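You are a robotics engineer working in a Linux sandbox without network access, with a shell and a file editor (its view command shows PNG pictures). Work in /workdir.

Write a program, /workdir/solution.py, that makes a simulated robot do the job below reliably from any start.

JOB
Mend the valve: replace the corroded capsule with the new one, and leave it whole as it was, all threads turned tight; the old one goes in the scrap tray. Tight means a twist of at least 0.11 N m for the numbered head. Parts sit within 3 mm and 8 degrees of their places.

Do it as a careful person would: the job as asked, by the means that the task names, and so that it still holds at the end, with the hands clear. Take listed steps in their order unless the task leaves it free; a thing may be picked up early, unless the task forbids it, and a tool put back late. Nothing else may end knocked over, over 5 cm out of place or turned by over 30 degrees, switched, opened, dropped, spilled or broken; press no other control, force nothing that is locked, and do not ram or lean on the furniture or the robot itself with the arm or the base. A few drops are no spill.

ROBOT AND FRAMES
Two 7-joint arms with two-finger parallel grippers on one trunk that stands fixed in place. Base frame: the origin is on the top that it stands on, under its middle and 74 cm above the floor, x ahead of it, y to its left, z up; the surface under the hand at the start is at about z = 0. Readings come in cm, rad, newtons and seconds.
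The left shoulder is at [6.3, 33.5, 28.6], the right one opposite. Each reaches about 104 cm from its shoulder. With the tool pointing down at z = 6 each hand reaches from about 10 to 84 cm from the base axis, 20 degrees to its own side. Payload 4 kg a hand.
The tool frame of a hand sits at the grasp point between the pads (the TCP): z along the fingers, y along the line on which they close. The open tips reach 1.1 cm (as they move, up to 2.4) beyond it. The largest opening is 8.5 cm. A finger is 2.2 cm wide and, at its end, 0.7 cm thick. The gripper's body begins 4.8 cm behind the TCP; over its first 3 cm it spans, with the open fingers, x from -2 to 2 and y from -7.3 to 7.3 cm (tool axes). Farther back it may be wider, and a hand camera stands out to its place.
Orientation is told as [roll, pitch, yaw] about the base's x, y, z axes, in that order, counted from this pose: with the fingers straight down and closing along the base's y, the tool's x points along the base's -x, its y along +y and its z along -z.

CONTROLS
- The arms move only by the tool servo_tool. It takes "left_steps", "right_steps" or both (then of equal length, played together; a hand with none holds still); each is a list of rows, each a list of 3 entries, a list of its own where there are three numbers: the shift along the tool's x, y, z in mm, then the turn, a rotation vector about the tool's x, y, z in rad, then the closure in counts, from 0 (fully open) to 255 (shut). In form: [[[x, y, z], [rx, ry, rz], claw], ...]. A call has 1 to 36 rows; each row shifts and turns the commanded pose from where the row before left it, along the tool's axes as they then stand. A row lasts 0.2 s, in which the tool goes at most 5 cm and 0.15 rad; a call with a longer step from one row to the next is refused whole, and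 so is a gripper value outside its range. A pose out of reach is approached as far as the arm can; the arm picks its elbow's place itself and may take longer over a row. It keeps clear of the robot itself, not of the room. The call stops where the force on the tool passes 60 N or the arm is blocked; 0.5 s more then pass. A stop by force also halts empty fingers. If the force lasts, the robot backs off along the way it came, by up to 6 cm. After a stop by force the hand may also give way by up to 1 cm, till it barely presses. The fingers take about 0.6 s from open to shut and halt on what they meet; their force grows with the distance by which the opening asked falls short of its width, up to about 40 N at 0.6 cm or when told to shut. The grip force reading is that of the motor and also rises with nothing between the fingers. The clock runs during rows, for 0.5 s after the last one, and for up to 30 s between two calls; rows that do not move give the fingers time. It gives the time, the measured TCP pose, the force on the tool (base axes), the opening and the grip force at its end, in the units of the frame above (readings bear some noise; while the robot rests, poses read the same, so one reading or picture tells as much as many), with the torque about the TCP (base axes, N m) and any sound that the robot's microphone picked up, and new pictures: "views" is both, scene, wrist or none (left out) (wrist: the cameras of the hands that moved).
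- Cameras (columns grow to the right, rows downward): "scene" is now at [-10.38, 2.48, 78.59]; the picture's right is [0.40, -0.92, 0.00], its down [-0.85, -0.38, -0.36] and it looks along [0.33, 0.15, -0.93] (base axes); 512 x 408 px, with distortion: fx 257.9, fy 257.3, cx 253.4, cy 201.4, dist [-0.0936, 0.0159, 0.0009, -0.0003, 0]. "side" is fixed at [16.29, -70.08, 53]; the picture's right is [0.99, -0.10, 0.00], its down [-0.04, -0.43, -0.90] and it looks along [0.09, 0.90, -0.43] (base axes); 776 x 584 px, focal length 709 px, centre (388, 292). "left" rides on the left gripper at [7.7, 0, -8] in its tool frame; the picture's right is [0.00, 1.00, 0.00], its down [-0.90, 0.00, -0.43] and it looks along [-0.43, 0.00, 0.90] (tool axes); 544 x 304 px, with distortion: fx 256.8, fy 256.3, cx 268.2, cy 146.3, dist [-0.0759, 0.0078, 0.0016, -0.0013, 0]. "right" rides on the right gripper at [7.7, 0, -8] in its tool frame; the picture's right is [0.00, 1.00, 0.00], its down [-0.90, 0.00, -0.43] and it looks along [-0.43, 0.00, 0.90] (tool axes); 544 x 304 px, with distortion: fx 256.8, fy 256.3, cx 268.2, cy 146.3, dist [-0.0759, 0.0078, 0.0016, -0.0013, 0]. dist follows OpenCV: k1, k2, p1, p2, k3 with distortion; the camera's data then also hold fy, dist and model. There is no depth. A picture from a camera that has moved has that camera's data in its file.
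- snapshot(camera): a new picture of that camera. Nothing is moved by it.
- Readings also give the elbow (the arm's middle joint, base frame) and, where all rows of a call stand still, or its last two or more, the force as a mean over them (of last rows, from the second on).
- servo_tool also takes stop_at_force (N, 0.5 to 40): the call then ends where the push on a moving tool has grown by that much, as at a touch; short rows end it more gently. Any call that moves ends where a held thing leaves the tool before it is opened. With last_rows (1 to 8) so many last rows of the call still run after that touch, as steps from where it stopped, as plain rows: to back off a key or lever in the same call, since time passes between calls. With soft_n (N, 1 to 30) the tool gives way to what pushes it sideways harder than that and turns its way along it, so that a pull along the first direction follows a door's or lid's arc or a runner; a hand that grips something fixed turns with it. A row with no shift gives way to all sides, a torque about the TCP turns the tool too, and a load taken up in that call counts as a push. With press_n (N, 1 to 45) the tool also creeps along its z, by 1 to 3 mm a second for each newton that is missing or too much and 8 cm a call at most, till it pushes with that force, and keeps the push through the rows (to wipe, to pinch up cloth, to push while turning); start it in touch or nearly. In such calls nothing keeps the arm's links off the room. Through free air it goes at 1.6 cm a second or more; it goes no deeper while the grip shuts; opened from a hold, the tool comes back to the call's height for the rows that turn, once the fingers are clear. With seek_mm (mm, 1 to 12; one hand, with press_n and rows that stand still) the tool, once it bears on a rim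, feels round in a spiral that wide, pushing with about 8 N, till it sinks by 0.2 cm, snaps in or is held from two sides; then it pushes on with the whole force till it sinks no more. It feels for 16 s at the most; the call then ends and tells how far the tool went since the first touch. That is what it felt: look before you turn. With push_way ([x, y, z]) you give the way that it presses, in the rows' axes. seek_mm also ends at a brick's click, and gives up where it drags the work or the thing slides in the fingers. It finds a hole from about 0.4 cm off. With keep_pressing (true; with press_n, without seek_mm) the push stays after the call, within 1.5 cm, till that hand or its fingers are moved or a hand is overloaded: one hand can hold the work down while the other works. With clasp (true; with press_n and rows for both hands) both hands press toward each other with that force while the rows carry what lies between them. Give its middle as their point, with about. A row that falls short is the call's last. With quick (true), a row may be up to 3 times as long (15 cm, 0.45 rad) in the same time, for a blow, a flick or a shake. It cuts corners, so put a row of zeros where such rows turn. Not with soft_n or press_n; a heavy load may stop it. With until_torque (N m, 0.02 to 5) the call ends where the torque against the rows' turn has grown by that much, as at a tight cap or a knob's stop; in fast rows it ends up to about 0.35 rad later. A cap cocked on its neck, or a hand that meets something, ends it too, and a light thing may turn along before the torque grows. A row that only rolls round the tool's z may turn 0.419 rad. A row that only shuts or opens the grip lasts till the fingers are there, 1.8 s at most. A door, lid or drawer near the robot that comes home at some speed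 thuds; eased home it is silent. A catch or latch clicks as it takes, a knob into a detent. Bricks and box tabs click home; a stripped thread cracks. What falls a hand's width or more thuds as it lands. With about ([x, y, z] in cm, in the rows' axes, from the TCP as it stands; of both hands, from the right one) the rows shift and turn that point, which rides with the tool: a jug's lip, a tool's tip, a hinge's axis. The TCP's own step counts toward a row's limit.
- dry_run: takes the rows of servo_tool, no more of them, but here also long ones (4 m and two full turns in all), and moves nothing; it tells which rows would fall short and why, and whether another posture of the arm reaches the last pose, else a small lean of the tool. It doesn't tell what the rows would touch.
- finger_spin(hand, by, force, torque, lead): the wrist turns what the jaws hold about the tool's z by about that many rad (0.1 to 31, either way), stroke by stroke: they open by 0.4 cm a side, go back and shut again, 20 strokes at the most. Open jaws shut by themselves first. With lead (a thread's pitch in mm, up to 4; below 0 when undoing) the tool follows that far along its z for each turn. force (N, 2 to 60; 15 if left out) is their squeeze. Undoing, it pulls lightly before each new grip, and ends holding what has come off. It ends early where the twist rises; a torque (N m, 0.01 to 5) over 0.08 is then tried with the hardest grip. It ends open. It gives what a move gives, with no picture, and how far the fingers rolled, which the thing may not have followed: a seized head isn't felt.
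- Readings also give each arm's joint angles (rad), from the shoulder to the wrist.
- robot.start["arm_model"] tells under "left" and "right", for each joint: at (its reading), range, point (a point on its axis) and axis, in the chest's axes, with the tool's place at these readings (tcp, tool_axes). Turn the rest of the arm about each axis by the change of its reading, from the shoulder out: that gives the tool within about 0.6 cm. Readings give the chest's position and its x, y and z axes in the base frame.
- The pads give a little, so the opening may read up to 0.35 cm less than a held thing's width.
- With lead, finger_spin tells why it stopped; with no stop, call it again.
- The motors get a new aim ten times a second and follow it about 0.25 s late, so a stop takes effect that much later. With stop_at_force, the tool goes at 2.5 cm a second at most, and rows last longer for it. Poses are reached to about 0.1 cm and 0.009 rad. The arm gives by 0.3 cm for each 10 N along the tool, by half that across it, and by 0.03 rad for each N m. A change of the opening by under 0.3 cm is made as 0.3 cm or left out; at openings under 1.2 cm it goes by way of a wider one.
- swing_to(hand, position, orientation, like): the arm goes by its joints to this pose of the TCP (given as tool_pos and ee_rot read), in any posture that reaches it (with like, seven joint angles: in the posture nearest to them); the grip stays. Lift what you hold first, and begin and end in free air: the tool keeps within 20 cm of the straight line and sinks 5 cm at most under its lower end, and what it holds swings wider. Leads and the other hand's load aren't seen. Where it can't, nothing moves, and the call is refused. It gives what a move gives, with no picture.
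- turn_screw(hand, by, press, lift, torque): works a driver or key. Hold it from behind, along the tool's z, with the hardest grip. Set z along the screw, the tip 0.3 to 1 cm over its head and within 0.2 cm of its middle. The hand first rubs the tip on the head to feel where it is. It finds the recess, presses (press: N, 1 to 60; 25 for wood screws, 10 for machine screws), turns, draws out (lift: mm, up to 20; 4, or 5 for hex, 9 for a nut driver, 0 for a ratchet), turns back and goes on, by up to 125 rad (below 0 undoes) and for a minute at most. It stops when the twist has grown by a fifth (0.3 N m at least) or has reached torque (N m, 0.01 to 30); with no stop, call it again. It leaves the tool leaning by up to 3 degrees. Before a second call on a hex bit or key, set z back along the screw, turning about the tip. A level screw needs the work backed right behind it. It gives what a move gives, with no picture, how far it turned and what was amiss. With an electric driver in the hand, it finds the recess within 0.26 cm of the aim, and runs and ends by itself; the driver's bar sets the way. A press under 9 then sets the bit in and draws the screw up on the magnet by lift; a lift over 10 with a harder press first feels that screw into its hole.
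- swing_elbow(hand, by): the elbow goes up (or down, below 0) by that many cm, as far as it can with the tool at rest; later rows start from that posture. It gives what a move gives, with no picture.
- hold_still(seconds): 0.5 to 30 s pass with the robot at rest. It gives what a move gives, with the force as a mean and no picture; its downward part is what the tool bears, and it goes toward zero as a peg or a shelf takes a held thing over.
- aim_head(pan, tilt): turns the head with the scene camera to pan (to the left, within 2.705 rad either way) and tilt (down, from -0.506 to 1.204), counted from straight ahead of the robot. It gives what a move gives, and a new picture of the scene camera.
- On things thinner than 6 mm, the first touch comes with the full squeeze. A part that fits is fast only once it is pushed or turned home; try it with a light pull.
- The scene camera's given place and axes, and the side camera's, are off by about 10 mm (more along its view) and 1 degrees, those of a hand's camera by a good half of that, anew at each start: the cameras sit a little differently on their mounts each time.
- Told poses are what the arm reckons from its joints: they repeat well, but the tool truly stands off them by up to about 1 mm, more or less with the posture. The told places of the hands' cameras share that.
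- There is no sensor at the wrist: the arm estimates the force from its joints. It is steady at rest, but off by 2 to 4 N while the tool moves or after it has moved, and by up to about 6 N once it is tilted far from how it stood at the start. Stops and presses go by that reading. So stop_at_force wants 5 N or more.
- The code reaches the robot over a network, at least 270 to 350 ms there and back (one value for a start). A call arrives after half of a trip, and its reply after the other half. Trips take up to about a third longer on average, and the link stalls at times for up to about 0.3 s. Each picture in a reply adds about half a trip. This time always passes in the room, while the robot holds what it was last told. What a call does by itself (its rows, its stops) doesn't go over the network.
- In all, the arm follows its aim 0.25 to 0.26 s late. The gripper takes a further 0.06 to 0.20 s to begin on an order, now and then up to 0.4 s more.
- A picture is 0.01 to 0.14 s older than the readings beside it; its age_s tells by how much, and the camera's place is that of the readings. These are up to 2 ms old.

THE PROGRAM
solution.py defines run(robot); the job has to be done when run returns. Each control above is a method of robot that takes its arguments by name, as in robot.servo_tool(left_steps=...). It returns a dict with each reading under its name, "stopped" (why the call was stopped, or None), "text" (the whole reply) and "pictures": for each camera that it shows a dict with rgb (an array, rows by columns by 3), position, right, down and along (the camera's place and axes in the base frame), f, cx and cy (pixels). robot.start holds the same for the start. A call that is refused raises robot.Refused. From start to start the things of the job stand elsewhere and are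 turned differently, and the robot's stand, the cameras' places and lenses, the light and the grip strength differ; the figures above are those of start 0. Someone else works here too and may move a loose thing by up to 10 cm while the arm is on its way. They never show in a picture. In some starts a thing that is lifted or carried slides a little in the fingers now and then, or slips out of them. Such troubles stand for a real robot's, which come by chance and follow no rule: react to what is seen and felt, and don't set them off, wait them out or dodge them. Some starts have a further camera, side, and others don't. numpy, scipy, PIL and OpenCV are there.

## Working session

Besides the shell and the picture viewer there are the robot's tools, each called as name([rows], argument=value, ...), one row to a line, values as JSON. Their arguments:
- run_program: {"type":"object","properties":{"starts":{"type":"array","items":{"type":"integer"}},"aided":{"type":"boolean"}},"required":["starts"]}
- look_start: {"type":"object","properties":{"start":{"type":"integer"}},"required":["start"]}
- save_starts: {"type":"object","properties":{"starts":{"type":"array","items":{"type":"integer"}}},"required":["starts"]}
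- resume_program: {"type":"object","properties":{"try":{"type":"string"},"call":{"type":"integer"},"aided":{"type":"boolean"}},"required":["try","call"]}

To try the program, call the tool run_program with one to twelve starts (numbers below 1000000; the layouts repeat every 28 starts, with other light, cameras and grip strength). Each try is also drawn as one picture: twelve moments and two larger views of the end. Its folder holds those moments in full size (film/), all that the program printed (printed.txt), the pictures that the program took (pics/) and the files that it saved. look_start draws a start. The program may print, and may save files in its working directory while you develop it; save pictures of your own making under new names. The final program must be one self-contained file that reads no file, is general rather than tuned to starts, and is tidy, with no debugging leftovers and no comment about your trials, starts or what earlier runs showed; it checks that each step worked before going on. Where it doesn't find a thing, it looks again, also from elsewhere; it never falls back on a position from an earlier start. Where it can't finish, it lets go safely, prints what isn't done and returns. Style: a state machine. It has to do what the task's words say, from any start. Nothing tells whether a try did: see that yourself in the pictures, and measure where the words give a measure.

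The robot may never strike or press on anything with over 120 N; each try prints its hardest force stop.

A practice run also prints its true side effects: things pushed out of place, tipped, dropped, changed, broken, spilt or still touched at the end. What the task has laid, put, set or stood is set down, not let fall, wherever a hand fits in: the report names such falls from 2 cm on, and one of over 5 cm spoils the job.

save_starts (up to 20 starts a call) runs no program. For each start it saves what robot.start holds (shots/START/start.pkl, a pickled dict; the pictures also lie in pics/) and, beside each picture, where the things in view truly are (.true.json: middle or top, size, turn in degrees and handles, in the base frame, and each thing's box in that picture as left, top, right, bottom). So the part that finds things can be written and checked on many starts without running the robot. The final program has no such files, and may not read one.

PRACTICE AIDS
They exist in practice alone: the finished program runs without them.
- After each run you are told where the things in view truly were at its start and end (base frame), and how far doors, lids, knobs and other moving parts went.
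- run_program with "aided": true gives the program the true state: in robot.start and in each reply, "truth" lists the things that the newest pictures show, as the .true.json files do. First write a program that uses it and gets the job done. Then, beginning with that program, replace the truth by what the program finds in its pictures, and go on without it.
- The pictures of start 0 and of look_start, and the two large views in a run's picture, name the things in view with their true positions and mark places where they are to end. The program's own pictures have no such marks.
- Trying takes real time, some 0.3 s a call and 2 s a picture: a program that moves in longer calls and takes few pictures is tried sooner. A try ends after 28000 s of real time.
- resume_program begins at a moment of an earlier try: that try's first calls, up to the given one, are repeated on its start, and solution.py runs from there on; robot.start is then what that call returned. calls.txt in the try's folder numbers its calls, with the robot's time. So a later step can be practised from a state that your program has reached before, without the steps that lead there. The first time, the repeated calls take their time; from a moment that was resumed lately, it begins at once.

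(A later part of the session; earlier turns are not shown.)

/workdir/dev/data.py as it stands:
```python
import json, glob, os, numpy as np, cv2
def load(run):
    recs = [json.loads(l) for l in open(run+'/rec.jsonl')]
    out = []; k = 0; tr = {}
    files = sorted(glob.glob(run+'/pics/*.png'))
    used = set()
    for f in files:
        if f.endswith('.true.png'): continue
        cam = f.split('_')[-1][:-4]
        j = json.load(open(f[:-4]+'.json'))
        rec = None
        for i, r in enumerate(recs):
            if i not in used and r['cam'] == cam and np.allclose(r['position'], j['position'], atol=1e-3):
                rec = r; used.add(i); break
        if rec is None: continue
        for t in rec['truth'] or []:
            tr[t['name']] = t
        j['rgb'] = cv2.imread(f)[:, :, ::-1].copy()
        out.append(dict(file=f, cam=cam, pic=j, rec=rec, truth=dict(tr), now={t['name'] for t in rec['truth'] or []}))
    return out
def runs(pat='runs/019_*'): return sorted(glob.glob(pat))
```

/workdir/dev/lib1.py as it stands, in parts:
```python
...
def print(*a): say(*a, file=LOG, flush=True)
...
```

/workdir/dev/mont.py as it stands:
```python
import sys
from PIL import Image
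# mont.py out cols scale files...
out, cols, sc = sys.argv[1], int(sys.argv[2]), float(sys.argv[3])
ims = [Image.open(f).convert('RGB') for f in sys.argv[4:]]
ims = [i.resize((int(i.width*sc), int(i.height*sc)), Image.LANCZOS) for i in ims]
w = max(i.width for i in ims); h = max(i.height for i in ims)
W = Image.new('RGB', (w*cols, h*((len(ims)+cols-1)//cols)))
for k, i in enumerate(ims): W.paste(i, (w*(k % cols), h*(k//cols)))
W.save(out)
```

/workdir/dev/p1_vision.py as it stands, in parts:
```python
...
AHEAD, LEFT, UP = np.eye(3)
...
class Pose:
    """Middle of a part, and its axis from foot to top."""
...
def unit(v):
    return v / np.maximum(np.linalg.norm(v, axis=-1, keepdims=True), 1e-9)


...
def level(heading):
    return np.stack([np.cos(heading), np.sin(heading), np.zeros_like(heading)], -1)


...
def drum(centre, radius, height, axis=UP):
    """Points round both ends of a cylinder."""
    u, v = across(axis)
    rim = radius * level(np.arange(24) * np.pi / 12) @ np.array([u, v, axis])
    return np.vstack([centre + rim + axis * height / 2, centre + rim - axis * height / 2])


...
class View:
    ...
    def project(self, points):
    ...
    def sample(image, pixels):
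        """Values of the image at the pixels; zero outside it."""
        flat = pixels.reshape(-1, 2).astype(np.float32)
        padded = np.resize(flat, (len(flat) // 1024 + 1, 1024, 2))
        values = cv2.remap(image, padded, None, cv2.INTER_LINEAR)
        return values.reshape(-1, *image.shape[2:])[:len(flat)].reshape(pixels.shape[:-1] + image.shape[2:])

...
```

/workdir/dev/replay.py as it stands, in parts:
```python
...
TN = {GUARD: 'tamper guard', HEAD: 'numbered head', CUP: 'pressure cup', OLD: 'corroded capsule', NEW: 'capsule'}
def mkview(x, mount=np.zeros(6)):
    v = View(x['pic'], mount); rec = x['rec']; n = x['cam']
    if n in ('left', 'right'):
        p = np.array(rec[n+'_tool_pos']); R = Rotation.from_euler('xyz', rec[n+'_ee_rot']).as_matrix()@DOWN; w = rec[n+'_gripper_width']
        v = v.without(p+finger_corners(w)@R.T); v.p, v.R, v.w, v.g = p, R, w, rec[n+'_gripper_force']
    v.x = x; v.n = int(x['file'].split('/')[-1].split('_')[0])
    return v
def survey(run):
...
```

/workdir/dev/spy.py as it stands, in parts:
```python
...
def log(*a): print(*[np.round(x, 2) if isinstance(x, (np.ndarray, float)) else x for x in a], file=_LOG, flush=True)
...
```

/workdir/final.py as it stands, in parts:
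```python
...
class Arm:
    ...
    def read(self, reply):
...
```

```bash
cd /workdir && cat > dev/lg.py <<'E'
import sys, re
# lg.py run from to : condensed log (truth lines only where a state begins)
run, lo, hi = sys.argv[1], int(sys.argv[2]), int(sys.argv[3])
n = 0; pend = {}
for l in open(f'/workdir/runs/{run}/log.txt'):
    l = l.rstrip()
    m = re.match(r'\s*(==|#|T) (\d+)', l)
    if m: n = int(m[2])
    if not lo <= n <= hi: continue
    if l.strip().startswith('T '):
        pend[re.sub(r' \[.*', '', l.split(None, 2)[2])] = l.strip(); continue
    if l.startswith('=='):
        for p in pend.values(): print('      ', p)
        pend = {}
        if 'CHOOSE' in l: continue
    l = re.sub(r' +', ' ', l).replace('stopped in row', 'row').replace('[ ', '[')
    print(l[:170])
E
grep -h -A12 "DROP" runs/027_*/log.txt | grep "DROP\|  T " | head -0; python - <<'E'
import re, glob
for f in sorted(glob.glob('/workdir/runs/027_*/log.txt')):
    L = open(f).read().split('\n')
    for i, l in enumerate(L):
        if 'DROP' in l:
            name = re.match(r'\s*DROP (.*?) \[', l)[1]; tn = 'capsule' if name == 'new capsule' else name
            j = next((k for k in range(i, len(L)) if L[k].startswith('==') and ('PICK' in L[k] or 'CHOOSE' in L[k])), len(L))
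            t = [x for x in L[i-3:j] if re.match(r'\s*T \d+ '+tn, x)]
            print(f.split('/')[3], l.strip(), '->', t[-1].strip() if t else None)
E
```

```text
027_start1 DROP tamper guard [  9.99 -13.03  12.72] -> T 53 tamper guard [13.3, -10.7, 2.8] 126.0 90
027_start1 DROP pressure cup [ 15.78 -20.87  21.94] -> T 119 pressure cup [16.7, -19.7, 0.9] -157.0 0
027_start1 DROP new capsule [26.65 -6.69 21.97] -> T 166 capsule [24.7, -20.8, 1.4] 71.0 90
027_start1 DROP pressure cup [ 20.63 -12.48  21.95] -> T 286 pressure cup [22.2, -14.0, 0.9] -39.0 180
027_start10 DROP tamper guard [  7.03 -14.05  12.64] -> T 53 tamper guard [-2.1, -12.8, 2.8] -166.0 90
027_start10 DROP numbered head [ 12.27 -10.27  22.06] -> T 106 numbered head [12.5, -10.0, 2.1] -169.0 0
027_start10 DROP pressure cup [17.62  7.3  21.98] -> T 125 pressure cup [14.6, 7.4, 0.9] -142.0 178
027_start10 DROP new capsule [23.32 -0.72 21.95] -> None
027_start10 DROP pressure cup [15.48 10.82 22.12] -> T 308 pressure cup [26.9, 30.5, 0.9] 37.0 180
027_start11 DROP pressure cup [30.87  8.97 22.08] -> T 112 pressure cup [28.4, 3.4, 0.9] 23.0 180
027_start2 DROP numbered head [34.09 -5.69 21.96] -> T 98 numbered head [47.9, -3.3, 2.3] -73.0 92
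027_start2 DROP pressure cup [ 34.5  -13.81  22.  ] -> T 124 pressure cup [36.1, -13.2, 1.4] -130.0 87
027_start2 DROP pressure cup [ 35.47 -16.53  17.04] -> T 240 pressure cup [14.1, -33.0, 1.4] -10.0 87
027_start3 DROP numbered head [27.6   2.23 22.02] -> T 98 numbered head [30.0, 7.7, 2.3] -179.0 92
027_start3 DROP pressure cup [29.69 -2.08 22.09] -> T 115 pressure cup [37.7, 16.4, 1.9] 75.0 71
027_start3 DROP pressure cup [35.78 -1.46 22.01] -> T 203 pressure cup [38.8, -0.8, 2.2] -166.0 155
027_start3 DROP numbered head [35.05  2.98 14.6 ] -> T 439 numbered head [33.2, 2.2, 2.3] 126.0 92
027_start6 DROP tamper guard [ 18.97 -14.95  14.17] -> T 55 tamper guard [30.5, -17.9, 3.0] -103.0 180
027_start6 DROP corroded capsule [34.74 -7.75 21.92] -> T 139 corroded capsule [34.9, -8.2, 2.0] -92.0 0
027_start6 DROP numbered head [ 20.19 -12.35  21.96] -> T 207 numbered head [20.5, -12.2, 2.1] 174.0 0
027_start6 DROP tamper guard [ 18.96 -15.02  15.61] -> T 380 tamper guard [23.0, -18.6, 2.8] -127.0 90
027_start8 DROP tamper guard [ 29.99 -13.98  17.07] -> T 53 tamper guard [14.2, -15.3, 3.9] -51.0 109
027_start9 DROP tamper guard [32.97  4.   17.98] -> T 54 tamper guard [54.7, -1.2, -71.2] 112.0 90
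```

```bash
cd /workdir && grep -n "force stop\|passes\|passed\|60 N\|blocked" runs/027_start10/log.txt | cut -c1-250; grep "^==" runs/027_start10/log.txt | tail -32 | tr '\n' ';' | sed 's/pressure cup//g'
```

```text
263:   # 503 l 1049.5 [29.38, 54.65, 3.49] [0.005, 0.333, 3.121] F [0.0, -0.9, -3.2] Mz -0.23 w 2.8 stopped in row 2 (left hand): the force on the tool passed its limit at 72 N (the readings are from after the  ['stops so far: 1, the hardest at 72 N'
266:   # 509 l 1052.5 [29.41, 54.64, 3.56] [0.009, 0.325, 3.126] F [0.2, -2.7, -5.2] Mz 0.43 w 2.8 stopped in row 2 (left hand): the force on the tool passed its limit at 73 N (the readings are from after the  ['stops so far: 2, the hardest at 73 N']
267:   # 510 l 1053.7 [29.45, 54.68, 3.92] [0.012, 0.319, 3.129] F [0.4, -1.9, 5.4] Mz 0.1 w 1.92 stopped in row 2 (left hand): the force on the tool passed its limit at 75 N (the readings are from after the  ['stops so far: 3, the hardest at 75 N']
341:   # 675 l 1251.8 [29.7, 54.82, 3.93] [0.0, 0.347, 3.119] F [0.3, 1.3, 5.3] Mz -0.04 w 1.88 stopped in row 2 (left hand): the force on the tool passed its limit at 98 N (the readings are from after the  ['stops so far: 4, the hardest at 98 N']
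390:   # 817 l 1392.8 [29.55, 54.68, 4.06] [0.009, 0.354, 3.121] F [0.4, -2.2, 1.0] Mz -0.02 w 1.88 stopped in row 2 (left hand): the force on the tool passed its limit at 112 N (the readings are from after the ['stops so far: 5, the hardest at 112 N
== 270 PICK  right 642.5;== 282 PARK  right 665.7;== 291 CHOOSE  right 687.2;== 291 FIND  right 687.2;== 293 PICK  right 691.6;== 305 PARK  right 715.5;== 307 RECOVER  right 719.7;== 315 FIND  right 734.1;== 321 FIND  right 751.7;== 331 FIND  right 781.5;== 333 PICK  right 786.4;== 351 FIND  right 822.1;== 357 PICK  right 839.8;== 370 FIND  right 878.7;== 382 PICK  right 905.0;== 388 FIND  right 925.8;== 400 FIND  left 966.2;== 402 PICK  left 971.8;== 503 PARK  left 1049.5;== 510 PARK  left 1053.7;== 512 RECOVER  left 1059.9;== 520 FIND  left 1073.5;== 543 FIND  left 1128.3;== 545 PICK  left 1133.5;== 565 FIND  left 1167.5;== 567 PICK  left 1172.1;== 675 RECOVER  left 1251.8;== 685 FIND  left 1268.8;== 687 PICK  left 1274.4;== 707 FIND  left 1308.5;== 709 PICK  left 1313.3;== 817 RECOVER  left 1392.8;
```

```bash
cd /workdir && echo START1; python dev/lg.py 027_start1 160 330 | cut -c1-150; echo START11; python dev/lg.py 027_start11 195 300 | cut -c1-150
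```

```text
START1
       T 164 capsule [36.3, -7.0, 19.5] -63.0 0
== 164 FIT new capsule left 433.1
 # 165 l 435.1 [26.65, -6.69, 21.97] [-0.002, -0.005, 1.07] F [-0.3, 1.3, 1.4] Mz -0.06 w 3.04 ['heard: thud']
 DROP new capsule [26.65 -6.69 21.97]
       T 165 capsule [25.7, -17.8, 2.1] -64.0 53
       T 165 scrap tray [26.3, -20.2, 1.1] -62.0 0
== 165 RECOVER new capsule left 435.1
 release [26.68 -6.71 17.86] twist -0.04 wrist -0.97
 on_valve new capsule False
 on_valve new capsule False
       T 166 capsule [24.7, -20.8, 1.4] 71.0 90
       T 173 corroded capsule [24.2, -23.5, 1.4] -26.0 90
== 173 FIND new capsule left 447.7
 sight new capsule 13 None err None tilt 90
 sight corroded capsule 12 [24.2 -23.58 1.4 -0.37 -0.93 -0. ] err [0. -0.08 0. ] tilt 90
 sight new capsule 13 None err None tilt 90
 sight new capsule 13 None err None tilt 90
 sight new capsule 30 None err None tilt 90
 sight new capsule 30 [24.7 -21.19 1.4 -0.99 0.17 -0. ] err [-0. -0.39 0. ] tilt 90
== 183 FIND new capsule left 476.0
 sight new capsule 13 [24.49 -21.21 1.4 -0.92 0.39 0. ] err [-0.21 -0.41 0. ] tilt 90
== 185 PICK new capsule left 480.9
 plan -0.1 [24.49 -21.21 3.18 -0.73 0. 3.2 1.5 0.21] call 186
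 sight new capsule 4 [24.8 -20.82 1.4 -0.9 0.43 0. ] err [0.1 -0.02 0. ] tilt 90
 held [0.01 0. 1.75] [-0.04 1. -0. ] err [-0.11 -0.03 0. ]
       T 197 capsule [24.7, -20.9, 20.3] 65.0 90
       T 196 corroded capsule [24.4, -23.7, 1.4] -25.0 90
== 197 PARK new capsule left 504.1
 plan -1.0 [35.01 -12. 2.75 -1.8 0. 3.2 1.5 3.43] call 198
 held [0.01 -0. 1.78] [-0.04 1. -0. ] err [-0.15 0.01 -0.01]
 # 203 l 519.7 [35.0, -11.98, 2.77] [0.0, -0.002, 0.337] F [0.2, 0.9, 2.7] Mz 0.07 w 3.24 row 5 (left hand): TOUCH
 release [34.99 -11.98 -0.61] twist 0.01 wrist -1.8
 sight new capsule 4 [34.96 -11.91 1. -0.32 0.95 0. ] err [0.06 0.09 0. ] tilt 90
       T 203 capsule [34.9, -12.0, 1.0] 18.0 90
== 206 FIND new capsule left 523.6
 sight new capsule 13 None err None tilt 90
 sight new capsule 13 [34.91 -12. 1. -0.33 0.94 0. ] err [0.01 0. 0. ] tilt 90
== 210 PICK new capsule left 531.8
 plan -0.1 [34.91 -12. 2.71 -0.22 0. 2. 1.5 1.89] call 211
 sight new capsule 4 None err None tilt 90
       T 214 capsule [36.5, -19.2, 1.0] 17.0 90
== 216 FIND new capsule left 549.3
 sight new capsule 13 [36.61 -19.16 1. -0.23 0.97 0. ] err [0.11 0.04 0. ] tilt 90
== 218 FIND new capsule left 551.8
 sight new capsule 13 [36.49 -19.17 1. -0.32 0.95 0. ] err [-0.01 0.03 0. ] tilt 90
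== 220 PICK new capsule left 554.2
 plan -0.1 [36.07 -17.91 2.43 -0.2 1.05 2. 1.5 0.15] call 228
 sight new capsule 4 [36.5 -19.09 1. -0.28 0.96 0. ] err [0. 0.11 0. ] tilt 90
 held [-0.63 0. 1.99] [-0.5 -0.04 -0.87] err [-0.04 -0. -0.08]
       T 239 capsule [36.5, -19.2, 20.6] 17.0 90
== 239 PARK new capsule left 601.5
 plan -1.0 [34.64 -13.5 3.01 -0.78 -0.52 2. 1.5 1.66] call 240
 held [-0.61 0. 2.04] [-0.5 -0.04 -0.87] err [-0.04 0.04 -0.09]
 # 245 l 618.5 [34.66, -13.32, 3.11] [0.0, -0.52, 1.335] F [1.6, 0.5, 1.3] Mz 0.09 w 1.96 row 6 (left hand): TOUCH
 release [35.02 -11.82 0.04] twist 0.0 wrist -0.78
 sight new capsule 4 [35. -11.8 1.6 0. 0. 1. ] err [0. -0. 0.] tilt 0
       T 246 capsule [35.0, -11.8, 1.6] 69.0 0
== 248 FIND new capsule left 622.4
 sight new capsule 13 [35.02 -11.73 1.6 0. 0. 1. ] err [0.02 0.07 0. ] tilt 0
== 250 PICK new capsule left 625.3
 plan -0.1 [35.02 -11.73 4.16 -1.6 0. 2. 1.5 3.16] call 251
 sight new capsule 4 [35.04 -11.82 1.6 0. 0. 1. ] err [0.04 -0.02 0. ] tilt 0
 held [0.04 -0. 2.5 ] [-0. 0. -1.] err [-0.02 -0. -0. ]
       T 262 capsule [35.0, -11.8, 19.5] 69.0 0
== 262 FIT new capsule left 649.4
 held [0.04 -0. 2.81] [0. 0. -1.] err [-0.03 0.01 0.07]
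 # 266 l 657.6 [22.99, -5.93, 13.19] [0.002, -0.002, 1.167] F [-0.5, 0.4, 2.0] Mz 0.06 w 1.96 row 10 (left hand): TOUCH
 release [22.97 -5.96 8.78] twist 0.01 wrist -0.8
 on_valve new capsule True
       T 267 capsule [23.0, -6.1, 10.4] 101.0 0
== 270 FIND pressure cup left 662.0
 sight pressure cup 13 [16.66 -19.66 0.85 0. 0. 1. ] err [-0.04 0.04 -0.05] tilt 0
== 272 PICK pressure cup left 664.8
 plan -0.1 [16.66 -19.66 2.61 1. 0. 2.8 1.5 1.2 ] call 273
 sight pressure cup 4 [16.63 -19.67 0.85 0. 0. 1. ] err [-0.07 0.03 -0.05] tilt 0
 held [-0.02 0. 1.74] [-0. -0. -1.] err [-0.04 0.05 0.05]
       T 284 pressure cup [16.7, -19.6, 20.3] -157.0 0
== 284 FIT pressure cup left 691.0
 # 285 l 693.9 [20.63, -12.48, 21.95] [-0.004, 0.005, 1.919] F [-0.4, 1.4, 1.8] Mz -0.06 w 3.92 ['heard: thud']
 DROP pressure cup [20.63 -12.48 21.95]
       T 285 pressure cup [22.1, -13.8, 1.1] -37.0 167
== 285 RECOVER pressure cup left 693.9
 release [20.61 -12.48 19.38] twist 0.0 wrist 0.05
 on_valve pressure cup False
 on_valve pressure cup False
       T 286 pressure cup [22.2, -14.0, 0.9] -39.0 180
== 293 FIND pressure cup left 707.6
 sight pressure cup 13 [22.29 -13.96 0.85 -0. -0. -1. ] err [0.09 0.04 -0.05] tilt 180
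== 295 PICK pressure cup left 712.4
 plan -0.1 [22.57 -14.8 2.9 0. -0.45 2.8 1.5 0.51] call 296
 sight pressure cup 4 None err None tilt 180
== 301 FIND pressure cup left 728.2
 sight pressure cup 13 [22.25 -13.97 0.85 -0. -0. -1. ] err [0.05 0.03 -0.05] tilt 180
== 303 PICK pressure cup left 731.2
 plan -0.1 [22.53 -14.81 2.9 0. -0.45 2.8 1.5 0.49] call 304
 sight pressure cup 4 None err None tilt 180
== 309 FIND pressure cup left 746.8
 # 310 l 749.3 [22.51, -14.95, 28.23] [0.002, -0.452, 1.89] F [1.5, 0.6, 1.7] Mz 0.09 w 4.32 ['left hand out of reach, approached as far as the arm ca
 sight pressure cup 13 [22.44 -13.99 1.4 -0.56 0.83 0. ] err [0.24 0.01 0.5 ] tilt 180
== 313 PICK pressure cup right 761.7
 plan -0.1 [22.9 -14.68 2.89 -1.83 -0.35 2.8 1.5 0.4 ] call 314
 sight pressure cup 4 [22.2 -13.96 0.85 -0. -0. -1. ] err [0. 0.04 -0.05] tilt 180
== 319 FIND pressure cup right 780.4
 sight pressure cup 13 [22.39 -14. 1.4 -0.6 0.8 0. ] err [0.19 -0. 0.5 ] tilt 180
== 321 PICK pressure cup right 786.6
 plan -0.1 [22.88 -14.67 2.89 1.36 0.35 2.8 1.5 0.2 ] call 322
 sight pressure cup 4 [22.31 -14.09 0.85 -0. -0. -1. ] err [0.11 -0.09 -0.05] tilt 180
== 327 FIND pressure cup right 801.4
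 sight pressure cup 13 [22.4 -14. 1.4 -0.61 0.79 0. ] err [0.2 0. 0.5] tilt 180
== 329 PICK pressure cup right 804.0
 plan -0.1 [22.9 -14.65 2.89 1.38 0.35 2.8 1.5 0.22] call 330
 sight pressure cup 4 [22.3 -14.1 0.85 -0. -0. -1. ] err [0.1 -0.1 -0.05] tilt 180
START11
 held [-0.03 0. 2.65] [-0. -0. -1.] err [-0.09 0.01 0.04]
 # 198 l 523.4 [23.07, 4.0, 13.04] [-0.003, 0.0, 1.285] F [0.2, 0.2, 1.6] Mz 0.11 w 1.95 row 9 (left hand): TOUCH
 release [23.09 4.03 8.79] twist -0.01 wrist -0.8
 on_valve new capsule True
       T 198 capsule [23.0, 3.9, 10.4] -165.0 0
== 202 FIND pressure cup left 527.9
 sight pressure cup 13 None err None tilt 180
 sight pressure cup 13 None err None tilt 180
 sight pressure cup 13 [28.4 3.41 0.85 -0. -0. -1. ] err [0. 0.01 -0.05] tilt 180
== 208 PICK pressure cup left 542.9
 plan -0.1 None call 208
 plan -0.1 None call 209
 plan -1.5 [28.88 3.42 2.83 -0.99 -0.2 2.8 1.5 -1.32] call 210
 sight pressure cup 4 None err None tilt 180
== 215 FIND pressure cup right 568.4
 sight pressure cup 13 None err None tilt 180
 sight pressure cup 13 None err None tilt 180
 sight pressure cup 13 None err None tilt 180
 sight pressure cup 30 None err None tilt 180
 sight pressure cup 30 None err None tilt 180
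 sight pressure cup 30 [28.35 3.56 0.85 -0. -0. -1. ] err [-0.05 0.16 -0.05] tilt 180
== 227 PICK pressure cup right 605.3
 plan -0.1 None call 227
 plan -0.1 None call 228
 plan -1.5 [28.83 3.59 2.83 0.99 -0.2 2.8 1.5 -0.85] call 229
 sight pressure cup 4 None err None tilt 180
== 234 FIND pressure cup left 629.9
 sight pressure cup 13 [28.5 3.56 0.85 -0. -0. -1. ] err [0.1 0.16 -0.05] tilt 180
== 236 PICK pressure cup left 634.6
 plan -0.1 None call 236
 plan -0.1 None call 237
 plan -1.5 [28.98 3.58 2.83 -0.99 -0.2 2.8 1.5 -0.95] call 238
 sight pressure cup 4 None err None tilt 180
== 243 FIND pressure cup right 659.0
 sight pressure cup 13 None err None tilt 180
 sight pressure cup 13 None err None tilt 180
 sight pressure cup 13 None err None tilt 180
 sight pressure cup 30 None err None tilt 180
 sight pressure cup 30 None err None tilt 180
 sight pressure cup 30 None err None tilt 180
 sight pressure cup 40 None err None tilt 180
 sight pressure cup 40 None err None tilt 180
 sight pressure cup 40 None err None tilt 180
 sight pressure cup 40 [27.68 4.57 1.4 0.53 0.85 0. ] err [-0.72 1.17 0.5 ] tilt 180
== 263 PICK pressure cup right 721.4
 plan -0.1 None call 263
 plan -0.1 None call 264
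 plan -1.5 None call 264
 plan -1.5 None call 265
END None 10.74
```

```bash
cd /workdir && echo START3; python dev/lg.py 027_start3 330 440 | grep -v "release\|  T \|TOUCH" | cut -c1-130; echo START6; python dev/lg.py 027_start6 250 450 | grep -v "release\|TOUCH\|held" | cut -c1-130
```

```text
START3
 held [-0.01 0. 3.05] [-0.08 -1. 0.01] err [-0.19 0.09 -0.01]
== 333 PARK numbered head right 775.9
 plan -1.0 [35. 3.01 5.4 1.2 0. 4.2 1.5 2.38] call 334
 held [-0.01 -0. 3.17] [-0.08 -1. 0.01] err [-0.14 0.01 0.09]
 sight numbered head 4 [34.82 3.48 2.35 -0.85 -0.53 -0. ] err [0.02 -0.02 0.05] tilt 92
== 341 FIND numbered head right 795.6
 sight numbered head 13 [34.73 3.44 2.35 -0.86 -0.52 -0. ] err [-0.07 -0.06 0.05] tilt 92
== 343 PICK numbered head right 798.2
 plan -0.1 [34.73 3.44 5.36 1.2 0. 4.2 1.5 2.21] call 344
 sight numbered head 4 [34.8 3.53 2.35 -0.84 -0.55 -0. ] err [0. 0.03 0.05] tilt 92
 held [-0.01 0. 2.91] [-0.04 -1. -0. ] err [-0.03 -0.08 -0.05]
== 355 PARK numbered head right 821.6
 plan -1.0 [35. 3.01 5.26 1.2 0. 4.2 1.5 2.38] call 356
 held [-0.01 0. 2.88] [-0.04 -1. -0. ] err [-0.06 -0.03 -0.01]
 sight numbered head 4 [35.58 2.19 2.35 -0.83 -0.56 -0. ] err [0.08 -0.01 0.05] tilt 92
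== 363 FIND numbered head right 837.1
 sight numbered head 13 [35.46 2.11 2.35 -0.85 -0.53 -0. ] err [-0.04 -0.09 0.05] tilt 92
== 365 PICK numbered head right 839.8
 plan -0.1 [35.46 2.11 5.36 1.25 0. 4.2 1.5 1.98] call 368
 sight numbered head 4 [35.56 2.18 2.35 -0.82 -0.57 -0. ] err [0.06 -0.02 0.05] tilt 92
 held [0.03 -0. 2.92] [-0.05 -1. 0. ] err [-0. -0.03 -0.05]
== 379 PARK numbered head right 864.1
 plan -1.0 [35.02 2.97 5.27 1.2 0. 4.2 1.5 2.36] call 380
 held [0.03 -0. 2.63] [-0.05 -1. 0. ] err [0.08 -0.01 -0.37]
 sight numbered head 4 [35.21 2.81 2.35 -0.84 -0.54 -0. ] err [0.01 0.01 0.05] tilt 92
== 387 FIND numbered head right 879.8
 sight numbered head 13 [35.12 2.73 2.35 -0.86 -0.52 -0. ] err [-0.08 -0.07 0.05] tilt 92
== 389 PICK numbered head right 882.6
 plan -0.1 [35.12 2.73 5.36 1.21 0. 4.2 1.5 2.27] call 390
 sight numbered head 4 [35.21 2.81 2.35 -0.83 -0.55 -0. ] err [0.01 0.01 0.05] tilt 92
 held [0.04 -0. 2.95] [-0.05 -1. 0.01] err [0. -0.12 -0.05]
== 401 PARK numbered head right 906.1
 plan -1.0 [35.02 2.96 5.3 1.2 0. 4.2 1.5 2.35] call 402
 held [0.04 -0. 2.94] [-0.05 -1. 0.01] err [0.06 -0.05 0.01]
 sight numbered head 4 [35.89 1.65 2.35 -0.83 -0.55 -0. ] err [-0.01 -0.05 0.05] tilt 92
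== 409 FIND numbered head right 921.5
 sight numbered head 13 [35.82 1.62 2.35 -0.85 -0.52 -0. ] err [-0.08 -0.08 0.05] tilt 92
== 411 PICK numbered head right 924.2
 plan -0.1 [35.82 1.62 5.36 1.24 0. 4.2 1.5 1.58] call 423
 sight numbered head 4 [35.91 1.67 2.35 -0.82 -0.57 -0. ] err [0.01 -0.03 0.05] tilt 92
 held [0.06 0. 2.94] [-0.07 -1. -0. ] err [0.01 -0.01 -0.05]
== 434 PARK numbered head right 973.7
 plan -1.0 [35.03 2.95 5.29 1.2 0. 4.2 1.5 2.34] call 435
 held [0.06 -0. 3.12] [-0.07 -1. -0. ] err [0.06 -0.09 0.13]
 # 438 r 980.1 [35.05, 2.98, 14.6] [0.002, 0.0, -1.033] F [1.1, -0.2, 0.4] Mz -0.04 w 5.28 ['heard: thud']
 DROP numbered head [35.05 2.98 14.6 ]
== 438 RECOVER numbered head right 980.1
 on_valve numbered head False
 on_valve numbered head False
START6
 # 269 l 647.2 [22.97, -0.88, 12.06] [0.0, -0.002, 2.138] F [0.9, -0.6, -0.5] Mz 0.09 w 4.56 row 13 (left hand): the torque grew b
 on_valve numbered head True
       T 269 numbered head [23.0, -1.0, 10.9] -101.0 0
== 275 FIND tamper guard left 655.8
 sight tamper guard 13 [30.99 -16.71 3. 0. 0. 1. ] err [0.49 1.19 0. ] tilt 180
== 277 PICK tamper guard left 658.6
 plan -0.1 [30.99 -16.71 4.61 -0.8 0. 5.6 1.5 2.65] call 278
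 sight tamper guard 4 [30.57 -17.68 3. 0. 0. 1. ] err [0.07 0.22 0. ] tilt 180
== 283 FIND tamper guard left 669.7
 sight tamper guard 13 [31. -16.75 3. 0. 0. 1. ] err [0.5 1.15 0. ] tilt 180
== 285 PICK tamper guard left 671.1
 plan -0.1 [31. -16.75 4.61 -0.8 0. 5.6 1.5 2.64] call 286
 sight tamper guard 4 [30.6 -17.6 3. 0. 0. 1. ] err [0.1 0.3 0. ] tilt 180
== 291 FIND tamper guard left 682.0
 sight tamper guard 13 [30.6 -17.72 3. 0. 0. 1. ] err [0.1 0.18 0. ] tilt 180
== 293 PICK tamper guard left 683.5
 plan -0.1 [30.6 -17.72 4.61 -0.8 0. 5.6 1.5 3.06] call 294
 sight tamper guard 4 [30.58 -17.63 3. 0. 0. 1. ] err [0.08 0.27 0. ] tilt 180
       T 305 tamper guard [30.5, -17.8, 20.4] -103.0 180
== 305 FIT tamper guard left 706.6
       T 375 tamper guard [23.2, -1.1, 20.4] -91.0 180
== 375 PARK tamper guard left 786.0
 plan -1.0 [19. -15. 4.44 -0.8 0. 5.6 1.5 6.66] call 376
 # 379 l 792.5 [18.96, -15.02, 15.61] [0.0, 0.0, 1.026] F [0.2, 0.0, 0.7] Mz 0.17 w 6.72 ['heard: thud']
 DROP tamper guard [18.96 -15.02 15.61]
       T 379 tamper guard [20.7, -16.9, 3.9] -118.0 119
== 379 RECOVER tamper guard left 792.5
 on_valve tamper guard False
 on_valve tamper guard False
       T 380 tamper guard [23.0, -18.6, 2.8] -127.0 90
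== 387 FIND tamper guard left 805.7
 sight tamper guard 13 [23.13 -18.53 2.8 -0.76 0.65 0. ] err [0.13 0.07 0. ] tilt 90
== 389 PICK tamper guard left 810.6
 plan -0.1 [23.13 -18.53 3.91 0.55 0. 5.6 1.5 4.23] call 390
 sight tamper guard 4 [22.97 -18.39 2.8 -0.8 0.6 0. ] err [-0.03 0.21 0. ] tilt 90
       T 401 tamper guard [23.1, -18.5, 20.9] -130.0 89
== 401 PARK tamper guard left 835.3
 plan -1.0 [19.04 -14.93 3.91 -0.8 0. 5.6 1.5 6.74] call 402
 sight tamper guard 4 [19.49 -15.26 2.8 0.49 0.87 0. ] err [0.19 0.14 0. ] tilt 90
       T 408 tamper guard [19.3, -15.4, 2.8] 150.0 90
== 409 FIND tamper guard left 853.8
 sight tamper guard 13 [19.57 -15.27 2.8 0.49 0.87 0. ] err [0.27 0.13 0. ] tilt 90
== 411 PICK tamper guard left 855.8
 plan -0.1 [19.57 -15.27 3.91 -0.78 0. 5.6 1.5 6.83] call 412
 sight tamper guard 4 [19.51 -15.27 2.8 0.47 0.88 0. ] err [0.21 0.13 0. ] tilt 90
       T 423 tamper guard [19.4, -15.4, 20.9] 151.0 90
== 423 PARK tamper guard left 879.0
 plan -1.0 [19.04 -14.93 3.91 -0.8 -0. 5.6 1.5 6.71] call 424
 sight tamper guard 4 [19.34 -15.18 3. 0. 0. 1. ] err [0.14 0.02 0.2 ] tilt 90
       T 430 tamper guard [19.2, -15.2, 2.8] 149.0 90
== 431 FIND tamper guard left 894.9
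 sight tamper guard 13 [19.41 -15.09 2.8 -0.51 -0.86 -0. ] err [0.21 0.11 0. ] tilt 90
== 433 PICK tamper guard left 897.0
 plan -0.1 [19.41 -15.09 3.91 -0.79 0. 5.6 1.5 6.74] call 438
 sight tamper guard 4 [19.44 -15.15 2.8 -0.48 -0.88 -0. ] err [0.24 0.05 0. ] tilt 90
       T 449 tamper guard [19.3, -15.3, 20.9] 151.0 90
== 449 PARK tamper guard left 921.6
 plan -1.0 [19.1 -14.83 3.87 -0.8 0. 5.6 1.5 6.63] call 450
```

```bash
cd /workdir && echo START2; python dev/lg.py 027_start2 170 480 | grep -v "release\|TOUCH\|held\|  T " | cut -c1-150 | head -64; echo START10; python dev/lg.py 027_start10 305 505 | grep -v "release\|held" | cut -c1-150
```

```text
START2
== 171 FIND pressure cup left 431.9
 sight pressure cup 13 [35.94 -13.1 1.4 -0.79 0.61 0. ] err [-0.16 0.1 0. ] tilt 87
== 173 PICK pressure cup left 434.6
 plan -0.1 [35.94 -13.1 2.91 0.35 0. 2.8 1.5 3.13] call 174
 sight pressure cup 4 [35.75 -12.91 0.85 0. 0. 1. ] err [-0.35 0.29 -0.55] tilt 87
== 179 FIND pressure cup left 450.4
 sight pressure cup 13 [35.96 -13.1 1.4 -0.79 0.62 0. ] err [-0.14 0.1 0. ] tilt 87
== 181 PICK pressure cup left 453.9
 plan -0.1 [35.96 -13.1 2.91 0.34 0. 2.8 1.5 3.16] call 182
 sight pressure cup 4 [35.95 -13.17 1.4 0.78 -0.63 -0. ] err [-0.15 0.03 0. ] tilt 87
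== 187 FIND pressure cup left 469.4
 sight pressure cup 13 [35.94 -13.11 1.4 0.79 -0.61 -0. ] err [-0.16 0.09 0. ] tilt 87
== 189 PICK pressure cup left 473.1
 plan -0.1 [35.94 -13.11 2.91 0.35 0. 2.8 1.5 3.11] call 190
 sight pressure cup 4 [35.95 -13.17 1.4 0.78 -0.63 -0. ] err [-0.15 0.03 0. ] tilt 87
== 201 PARK pressure cup left 498.1
 plan -1.0 [36.03 -17.91 2.95 -0.8 -0. 2.8 1.5 3.28] call 202
 sight pressure cup 4 [36.01 -17.91 1.4 -0.27 -0.96 -0. ] err [-0.09 0.19 0. ] tilt 87
== 210 FIND pressure cup left 517.7
 sight pressure cup 13 [36.03 -17.93 1.4 -0.27 -0.96 -0. ] err [-0.07 0.17 0. ] tilt 87
== 212 PICK pressure cup left 519.8
 plan -0.1 [35.63 -19.32 2.9 -0.79 -0.45 2.8 1.5 4.62] call 213
 sight pressure cup 4 [36.18 -17.48 0.85 0. 0. 1. ] err [0.08 0.62 -0.55] tilt 87
 # 218 l 534.6 [35.59, -19.41, 20.96] [-0.005, -0.448, 1.292] F [-1.7, -0.5, -0.6] Mz -0.08 w 4.31 ['left hand out of reach, approached as far as the 
== 218 FIND pressure cup left 534.6
 sight pressure cup 13 [36.05 -17.91 1.4 -0.26 -0.96 -0. ] err [-0.05 0.19 0. ] tilt 87
== 220 PICK pressure cup left 536.9
 plan -0.1 [35.67 -19.3 2.9 -0.77 -0.45 2.8 1.5 4.67] call 221
 sight pressure cup 4 [36.06 -18.05 1.4 -0.27 -0.96 -0. ] err [-0.04 0.05 0. ] tilt 87
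== 232 PARK pressure cup left 561.1
 plan -1.0 [35.51 -16.54 2.28 -0.21 1.14 2.8 1.5 -0.98] call 235
 # 238 l 570.9 [35.47, -16.53, 17.04] [-0.009, 1.14, 1.885] F [-0.8, -1.1, -1.4] Mz 0.05 w 3.84 ['heard: thud']
 DROP pressure cup [35.47 -16.53 17.04]
== 238 RECOVER pressure cup left 570.9
 on_valve pressure cup False
 on_valve pressure cup False
== 246 FIND pressure cup left 586.8
 sight pressure cup 13 None err None tilt 87
 sight pressure cup 13 None err None tilt 87
 sight pressure cup 13 None err None tilt 87
 sight pressure cup 30 None err None tilt 87
 sight pressure cup 30 None err None tilt 87
 sight pressure cup 30 [13.27 -33.67 0.85 0. 0. 1. ] err [-0.83 -0.67 -0.55] tilt 87
== 258 FIND pressure cup left 623.9
 # 259 l 630.7 [14.02, -19.96, 23.22] [0.002, -0.002, 0.913] F [-0.6, -0.1, 0.9] Mz 0.08 w 4.37 ['left hand out of reach, approached as far as the arm
 # 260 l 631.8 [14.03, -19.96, 23.17] [0.0, 0.0, 0.913] F [-0.7, -0.1, 0.6] Mz 0.13 w 4.37 ['left hand out of reach, approached as far as the arm can:
 sight pressure cup 13 [14.1 -32.91 0.85 0. 0. 1. ] err [0. 0.09 -0.55] tilt 87
== 261 PICK pressure cup left 631.8
 plan -0.1 None call 293
 plan -0.1 None call 327
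 plan -1.5 None call 391
 plan -1.5 [15.63 -32.1 2.72 -1.22 0.8 2.8 1.5 -0.94] call 451
 sight pressure cup 4 None err None tilt 87
== 457 FIND pressure cup left 737.5
 # 458 l 739.9 [14.47, -23.57, 21.92] [-0.005, 0.244, 0.784] F [-1.7, -0.6, 0.1] Mz 0.06 w 4.37 ['left hand out of reach, approached as far as the arm
 # 459 l 741.0 [14.47, -23.58, 21.9] [-0.005, 0.246, 0.782] F [-1.7, -0.6, 0.1] Mz 0.06 w 4.37 ['left hand out of reach, approached as far as the arm 
 sight pressure cup 13 [13.95 -32.79 0.85 0. 0. 1. ] err [-0.15 0.21 -0.55] tilt 87
== 460 PICK pressure cup left 741.0
 plan -0.1 None call 492
 plan -0.1 None call 524
 plan -1.5 None call 582
 plan -1.5 [15.48 -31.99 2.72 -1.22 0.8 2.8 1.5 -0.94] call 639
 sight pressure cup 4 None err None tilt 87
START10
       T 305 pressure cup [14.2, 10.9, 20.5] -99.0 89
== 305 PARK pressure cup right 715.5
 plan -1.0 [15.62 10.77 2.33 1.64 1.12 2.8 1.5 -0.69] call 306
 # 307 r 719.7 [15.48, 10.82, 22.12] [0.003, 1.016, -0.14] F [1.7, 2.5, -2.6] Mz 0.29 w 3.84 ['heard: thud']
 DROP pressure cup [15.48 10.82 22.12]
       T 307 pressure cup [28.4, 27.8, 2.2] 165.0 153
== 307 RECOVER pressure cup right 719.7
 on_valve pressure cup False
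 on_valve pressure cup False
       T 308 pressure cup [26.9, 30.5, 0.9] 37.0 180
== 315 FIND pressure cup right 734.1
 sight pressure cup 13 None err None tilt 180
 sight pressure cup 13 None err None tilt 180
 sight pressure cup 13 [26.42 15.46 1.4 -1. -0.03 -0. ] err [-0.48 -15.04 0.5 ] tilt 180
== 321 FIND pressure cup right 751.7
 sight pressure cup 13 None err None tilt 180
 sight pressure cup 13 None err None tilt 180
 sight pressure cup 13 None err None tilt 180
 sight pressure cup 30 None err None tilt 180
 sight pressure cup 30 [26.78 30.67 0.85 -0. -0. -1. ] err [-0.12 0.17 -0.05] tilt 180
== 331 FIND pressure cup right 781.5
 sight pressure cup 13 [26.88 30.62 1.4 -0.99 -0.11 -0. ] err [-0.02 0.12 0.5 ] tilt 180
== 333 PICK pressure cup right 786.4
 plan -0.1 [26.4 30.57 2.86 -1.16 0.2 2.8 1.5 0.11] call 346
 sight pressure cup 4 None err None tilt 180
== 351 FIND pressure cup right 822.1
 sight pressure cup 13 None err None tilt 180
 sight pressure cup 13 None err None tilt 180
 sight pressure cup 13 [26.85 30.67 0.85 -0. -0. -1. ] err [-0.05 0.17 -0.05] tilt 180
== 357 PICK pressure cup right 839.8
 plan -0.1 [26.4 29.25 2.4 0. 1.05 2.8 1.5 0.27] call 365
 sight pressure cup 4 None err None tilt 180
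== 370 FIND pressure cup right 878.7
 sight pressure cup 13 None err None tilt 180
 sight pressure cup 13 None err None tilt 180
 # 375 r 894.6 [26.89, 19.96, 21.88] [0.002, 0.002, -2.611] F [-1.7, 0.5, 1.2] Mz -0.05 w 4.36 ['right hand out of reach, approached as far as the arm
 # 376 r 895.7 [26.87, 19.83, 21.92] [0.002, 0.002, -2.609] F [-2.4, 1.5, 0.9] Mz -0.01 w 4.36 ['right hand out of reach, approached as far as the arm
 sight pressure cup 13 None err None tilt 180
 # 378 r 897.3 [26.89, 19.73, 23.1] [-0.007, 0.006, -2.609] F [-0.8, 1.4, 0.5] Mz -0.04 w 4.36 ['right hand out of reach, approached as far as the arm
 sight pressure cup 30 None err None tilt 180
 sight pressure cup 30 [26.71 30.56 0.85 -0. -0. -1. ] err [-0.19 0.06 -0.05] tilt 180
== 382 PICK pressure cup right 905.0
 plan -0.1 [26.25 29.14 2.4 0. 1.05 2.8 1.5 0.3 ] call 383
 sight pressure cup 4 None err None tilt 180
== 388 FIND pressure cup right 925.8
 sight pressure cup 13 None err None tilt 180
 sight pressure cup 13 None err None tilt 180
 sight pressure cup 13 None err None tilt 180
 sight pressure cup 30 None err None tilt 180
 sight pressure cup 30 [30.2 54.08 1.4 -0.98 0.19 0. ] err [3.3 23.58 0.5 ] tilt 180
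== 400 FIND pressure cup left 966.2
 sight pressure cup 13 [30.38 54.58 1.4 -1. 0.03 -0. ] err [3.48 24.08 0.5 ] tilt 180
== 402 PICK pressure cup left 971.8
 plan -0.1 None call 418
 plan -0.1 None call 435
 plan -1.5 None call 481
 plan -1.5 [29.55 54.61 2.89 -0.77 0.35 2.8 1.5 -0.5 ] call 491
 sight pressure cup 4 [30.27 54.64 1.4 -1. 0.02 -0. ] err [3.37 24.14 0.5 ] tilt 180
 # 498 l 1043.2 [29.44, 54.66, 3.19] [0.002, 0.347, 3.112] F [0.6, -0.3, 1.0] Mz -0.12 w 4.36 row 13 (left hand): TOUCH
 # 503 l 1049.5 [29.38, 54.65, 3.49] [0.005, 0.333, 3.121] F [0.0, -0.9, -3.2] Mz -0.23 w 2.8 row 2 (left hand): the force on the tool passed its limi
== 503 PARK pressure cup left 1049.5
 plan -1.0 [28.21 11.89 3.45 -1.03 0.35 2.8 1.5 1.85] call 508
```

```bash
cd /workdir && p() { ls runs/$1/pics/*.png | awk -F/ -v a=$2 '{split($4,x,"_"); if (x[1]+0>=a) print}' | head -$3; }; python dev/mont.py v/a.png 3 0.9 $(p 027_start8 70 3) $(p 027_start10 395 3) $(p 027_start2 300 3) $(p 027_start11 240 3)
```

```text
(no output)
```

View /workdir/v/a.png

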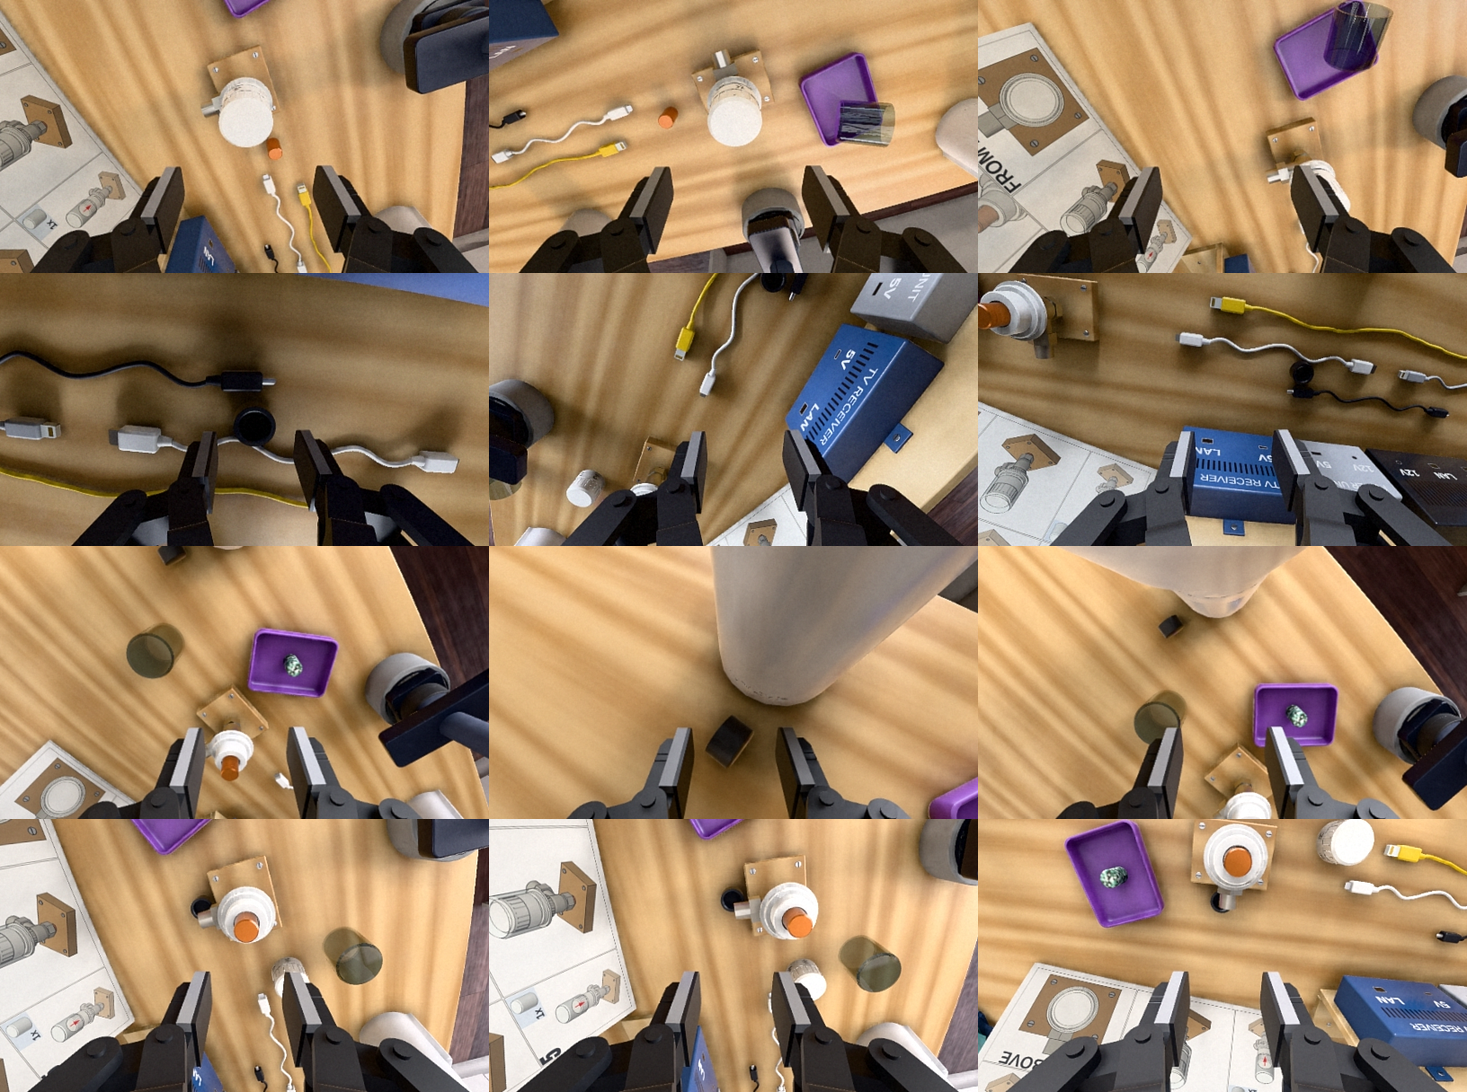

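```bash
cd /workdir/dev && cat > ds.py <<'E'
from replay import *
import pickle
def mounts_of(run):
    f = run+'/mounts.pkl'
    if not os.path.exists(f):
        d, scene, views, mounts, valve = survey(run); pickle.dump((mounts, valve), open(f, 'wb'))
    return pickle.load(open(f, 'rb'))
def true_pose(part, t):
    tilt = np.radians(t.get('tilt', 0)); h = np.radians(t['yaw']+90)
    return Pose(np.array(t['centre'], float), unit(np.sin(tilt)*level(h)+np.cos(tilt)*UP))
def samples(run):
    """(view, part, true pose) for parts on the top that a wrist picture shows."""
    mounts, valve = mounts_of(run); last = None
    for x in load(run):
        if x['cam'] not in ('left', 'right') or x['file'].split('/')[-1].startswith('000'): continue
        v = None
        for part, name in TN.items():
            if name not in x['now']: continue
            t = x['truth'][name]
            if t['centre'][2] > 4.5 or t['centre'][2] < 0: continue
            v = v or mkview(x, mounts[x['cam']]); v.valve = valve
            p = true_pose(part, t)
            if np.linalg.norm(v.p-p.centre) < 4.5: continue
            yield v, part, p
if __name__ == '__main__':
    for run in sorted(glob.glob('/workdir/runs/02[67]_*')):
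        c = Counter((part.name[:5], int(round(np.degrees(np.arccos(p.axis[2]))/45))*45) for v, part, p in samples(run))
        print(run[-11:], dict(c))
E
time python ds.py
```

```text
/026_start0 {('new c', 0): 31, ('tampe', 0): 28, ('numbe', 0): 20, ('press', 0): 6, ('corro', 0): 20}
026_start18 {('new c', 0): 49, ('tampe', 0): 57, ('numbe', 0): 49, ('press', 180): 4, ('corro', 0): 30, ('press', 90): 3, ('press', 0): 2}
026_start21 {('new c', 0): 55, ('tampe', 0): 36, ('numbe', 90): 34}
/026_start4 {('new c', 0): 33, ('tampe', 0): 30, ('numbe', 0): 22, ('press', 0): 13, ('corro', 0): 23}
/026_start5 {('new c', 0): 30, ('tampe', 0): 27, ('numbe', 0): 19, ('press', 0): 7, ('corro', 0): 15}
/026_start7 {('new c', 0): 34, ('tampe', 0): 30, ('numbe', 0): 22, ('press', 0): 10, ('corro', 0): 15}
/027_start1 {('new c', 0): 39, ('tampe', 90): 79, ('numbe', 0): 74, ('press', 0): 19, ('corro', 0): 4, ('new c', 90): 19, ('corro', 90): 44, ('press', 180): 28}
027_start10 {('new c', 0): 27, ('tampe', 90): 90, ('numbe', 0): 85, ('corro', 0): 22, ('press', 90): 3, ('press', 180): 73}
027_start11 {('new c', 0): 42, ('tampe', 0): 52, ('numbe', 0): 49, ('press', 180): 42, ('corro', 0): 36}
/027_start2 {('new c', 0): 36, ('tampe', 0): 80, ('numbe', 90): 78, ('press', 90): 45, ('corro', 0): 37}
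/027_start3 {('new c', 0): 27, ('tampe', 0): 90, ('numbe', 90): 70, ('corro', 0): 74, ('press', 90): 13, ('press', 0): 2}
/027_start6 {('new c', 0): 35, ('tampe', 180): 40, ('numbe', 0): 24, ('press', 0): 4, ('corro', 0): 66, ('tampe', 90): 29}
/027_start8 {('new c', 0): 91, ('tampe', 90): 73}
/027_start9 {('new c', 0): 40}
real	1m11.355s
user	0m59.617s
sys	0m5.414s
```

```bash
cd /workdir/dev && cat > crop2.py <<'E'
from ds import *
def crop(v, part, p, size=150, tint=None):
    px = v.project(p.centre); r = int(1.7*np.hypot(part.radius, part.height/2)*256/np.linalg.norm(p.centre-v.origin))
    get = lambda im: cv2.resize(cv2.getRectSubPix(im, (2*r, 2*r), tuple(map(float, px))), (size, size), interpolation=cv2.INTER_CUBIC)
    im = get(v.picture['rgb'][:, :, ::-1].copy())
    cv2.putText(im, f"{v.n} t{np.degrees(np.arccos(p.axis[2])):.0f}", (2, 12), 0, .4, (0, 255, 0), 1)
    if tint: im = np.vstack([im, get(np.dstack([(v.tints[t]*255*v.clear).astype(np.uint8) for t in (tint, tint, 'ground')]))])
    return im
def sheet(ims, cols=12):
    ims = ims+[np.zeros_like(ims[0])]*(-len(ims) % cols)
    cv2.imwrite('/workdir/v/a.png', np.vstack([np.hstack(ims[i:i+cols]) for i in range(0, len(ims), cols)]))
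def visible(v, part, p, most=32):
    pts = drum(p.centre, part.radius, part.height, p.axis)
    return v.sample(v.clear, v.project(pts)).mean() > .8 and np.linalg.norm(p.centre-v.origin) < most
if __name__ == '__main__':
    ims = []
    for run, name, k in eval(sys.argv[1]):
        s = [(v, part, p) for v, part, p in samples('/workdir/runs/'+run) if part.name.startswith(name) and visible(v, part, p)]
        s = [s[i] for i in np.unique(np.linspace(0, len(s)-1, k).astype(int))] if s else []
        ims += [crop(v, part, p, tint=part.tint) for v, part, p in s]
    sheet(ims)
E
python crop2.py "[('027_start6','tamper',18),('026_start0','tamper',3),('026_start7','tamper',3),('027_start8','tamper',6),('027_start10','press',6),('027_start2','press',12)]"
```

```text
(no output)
```

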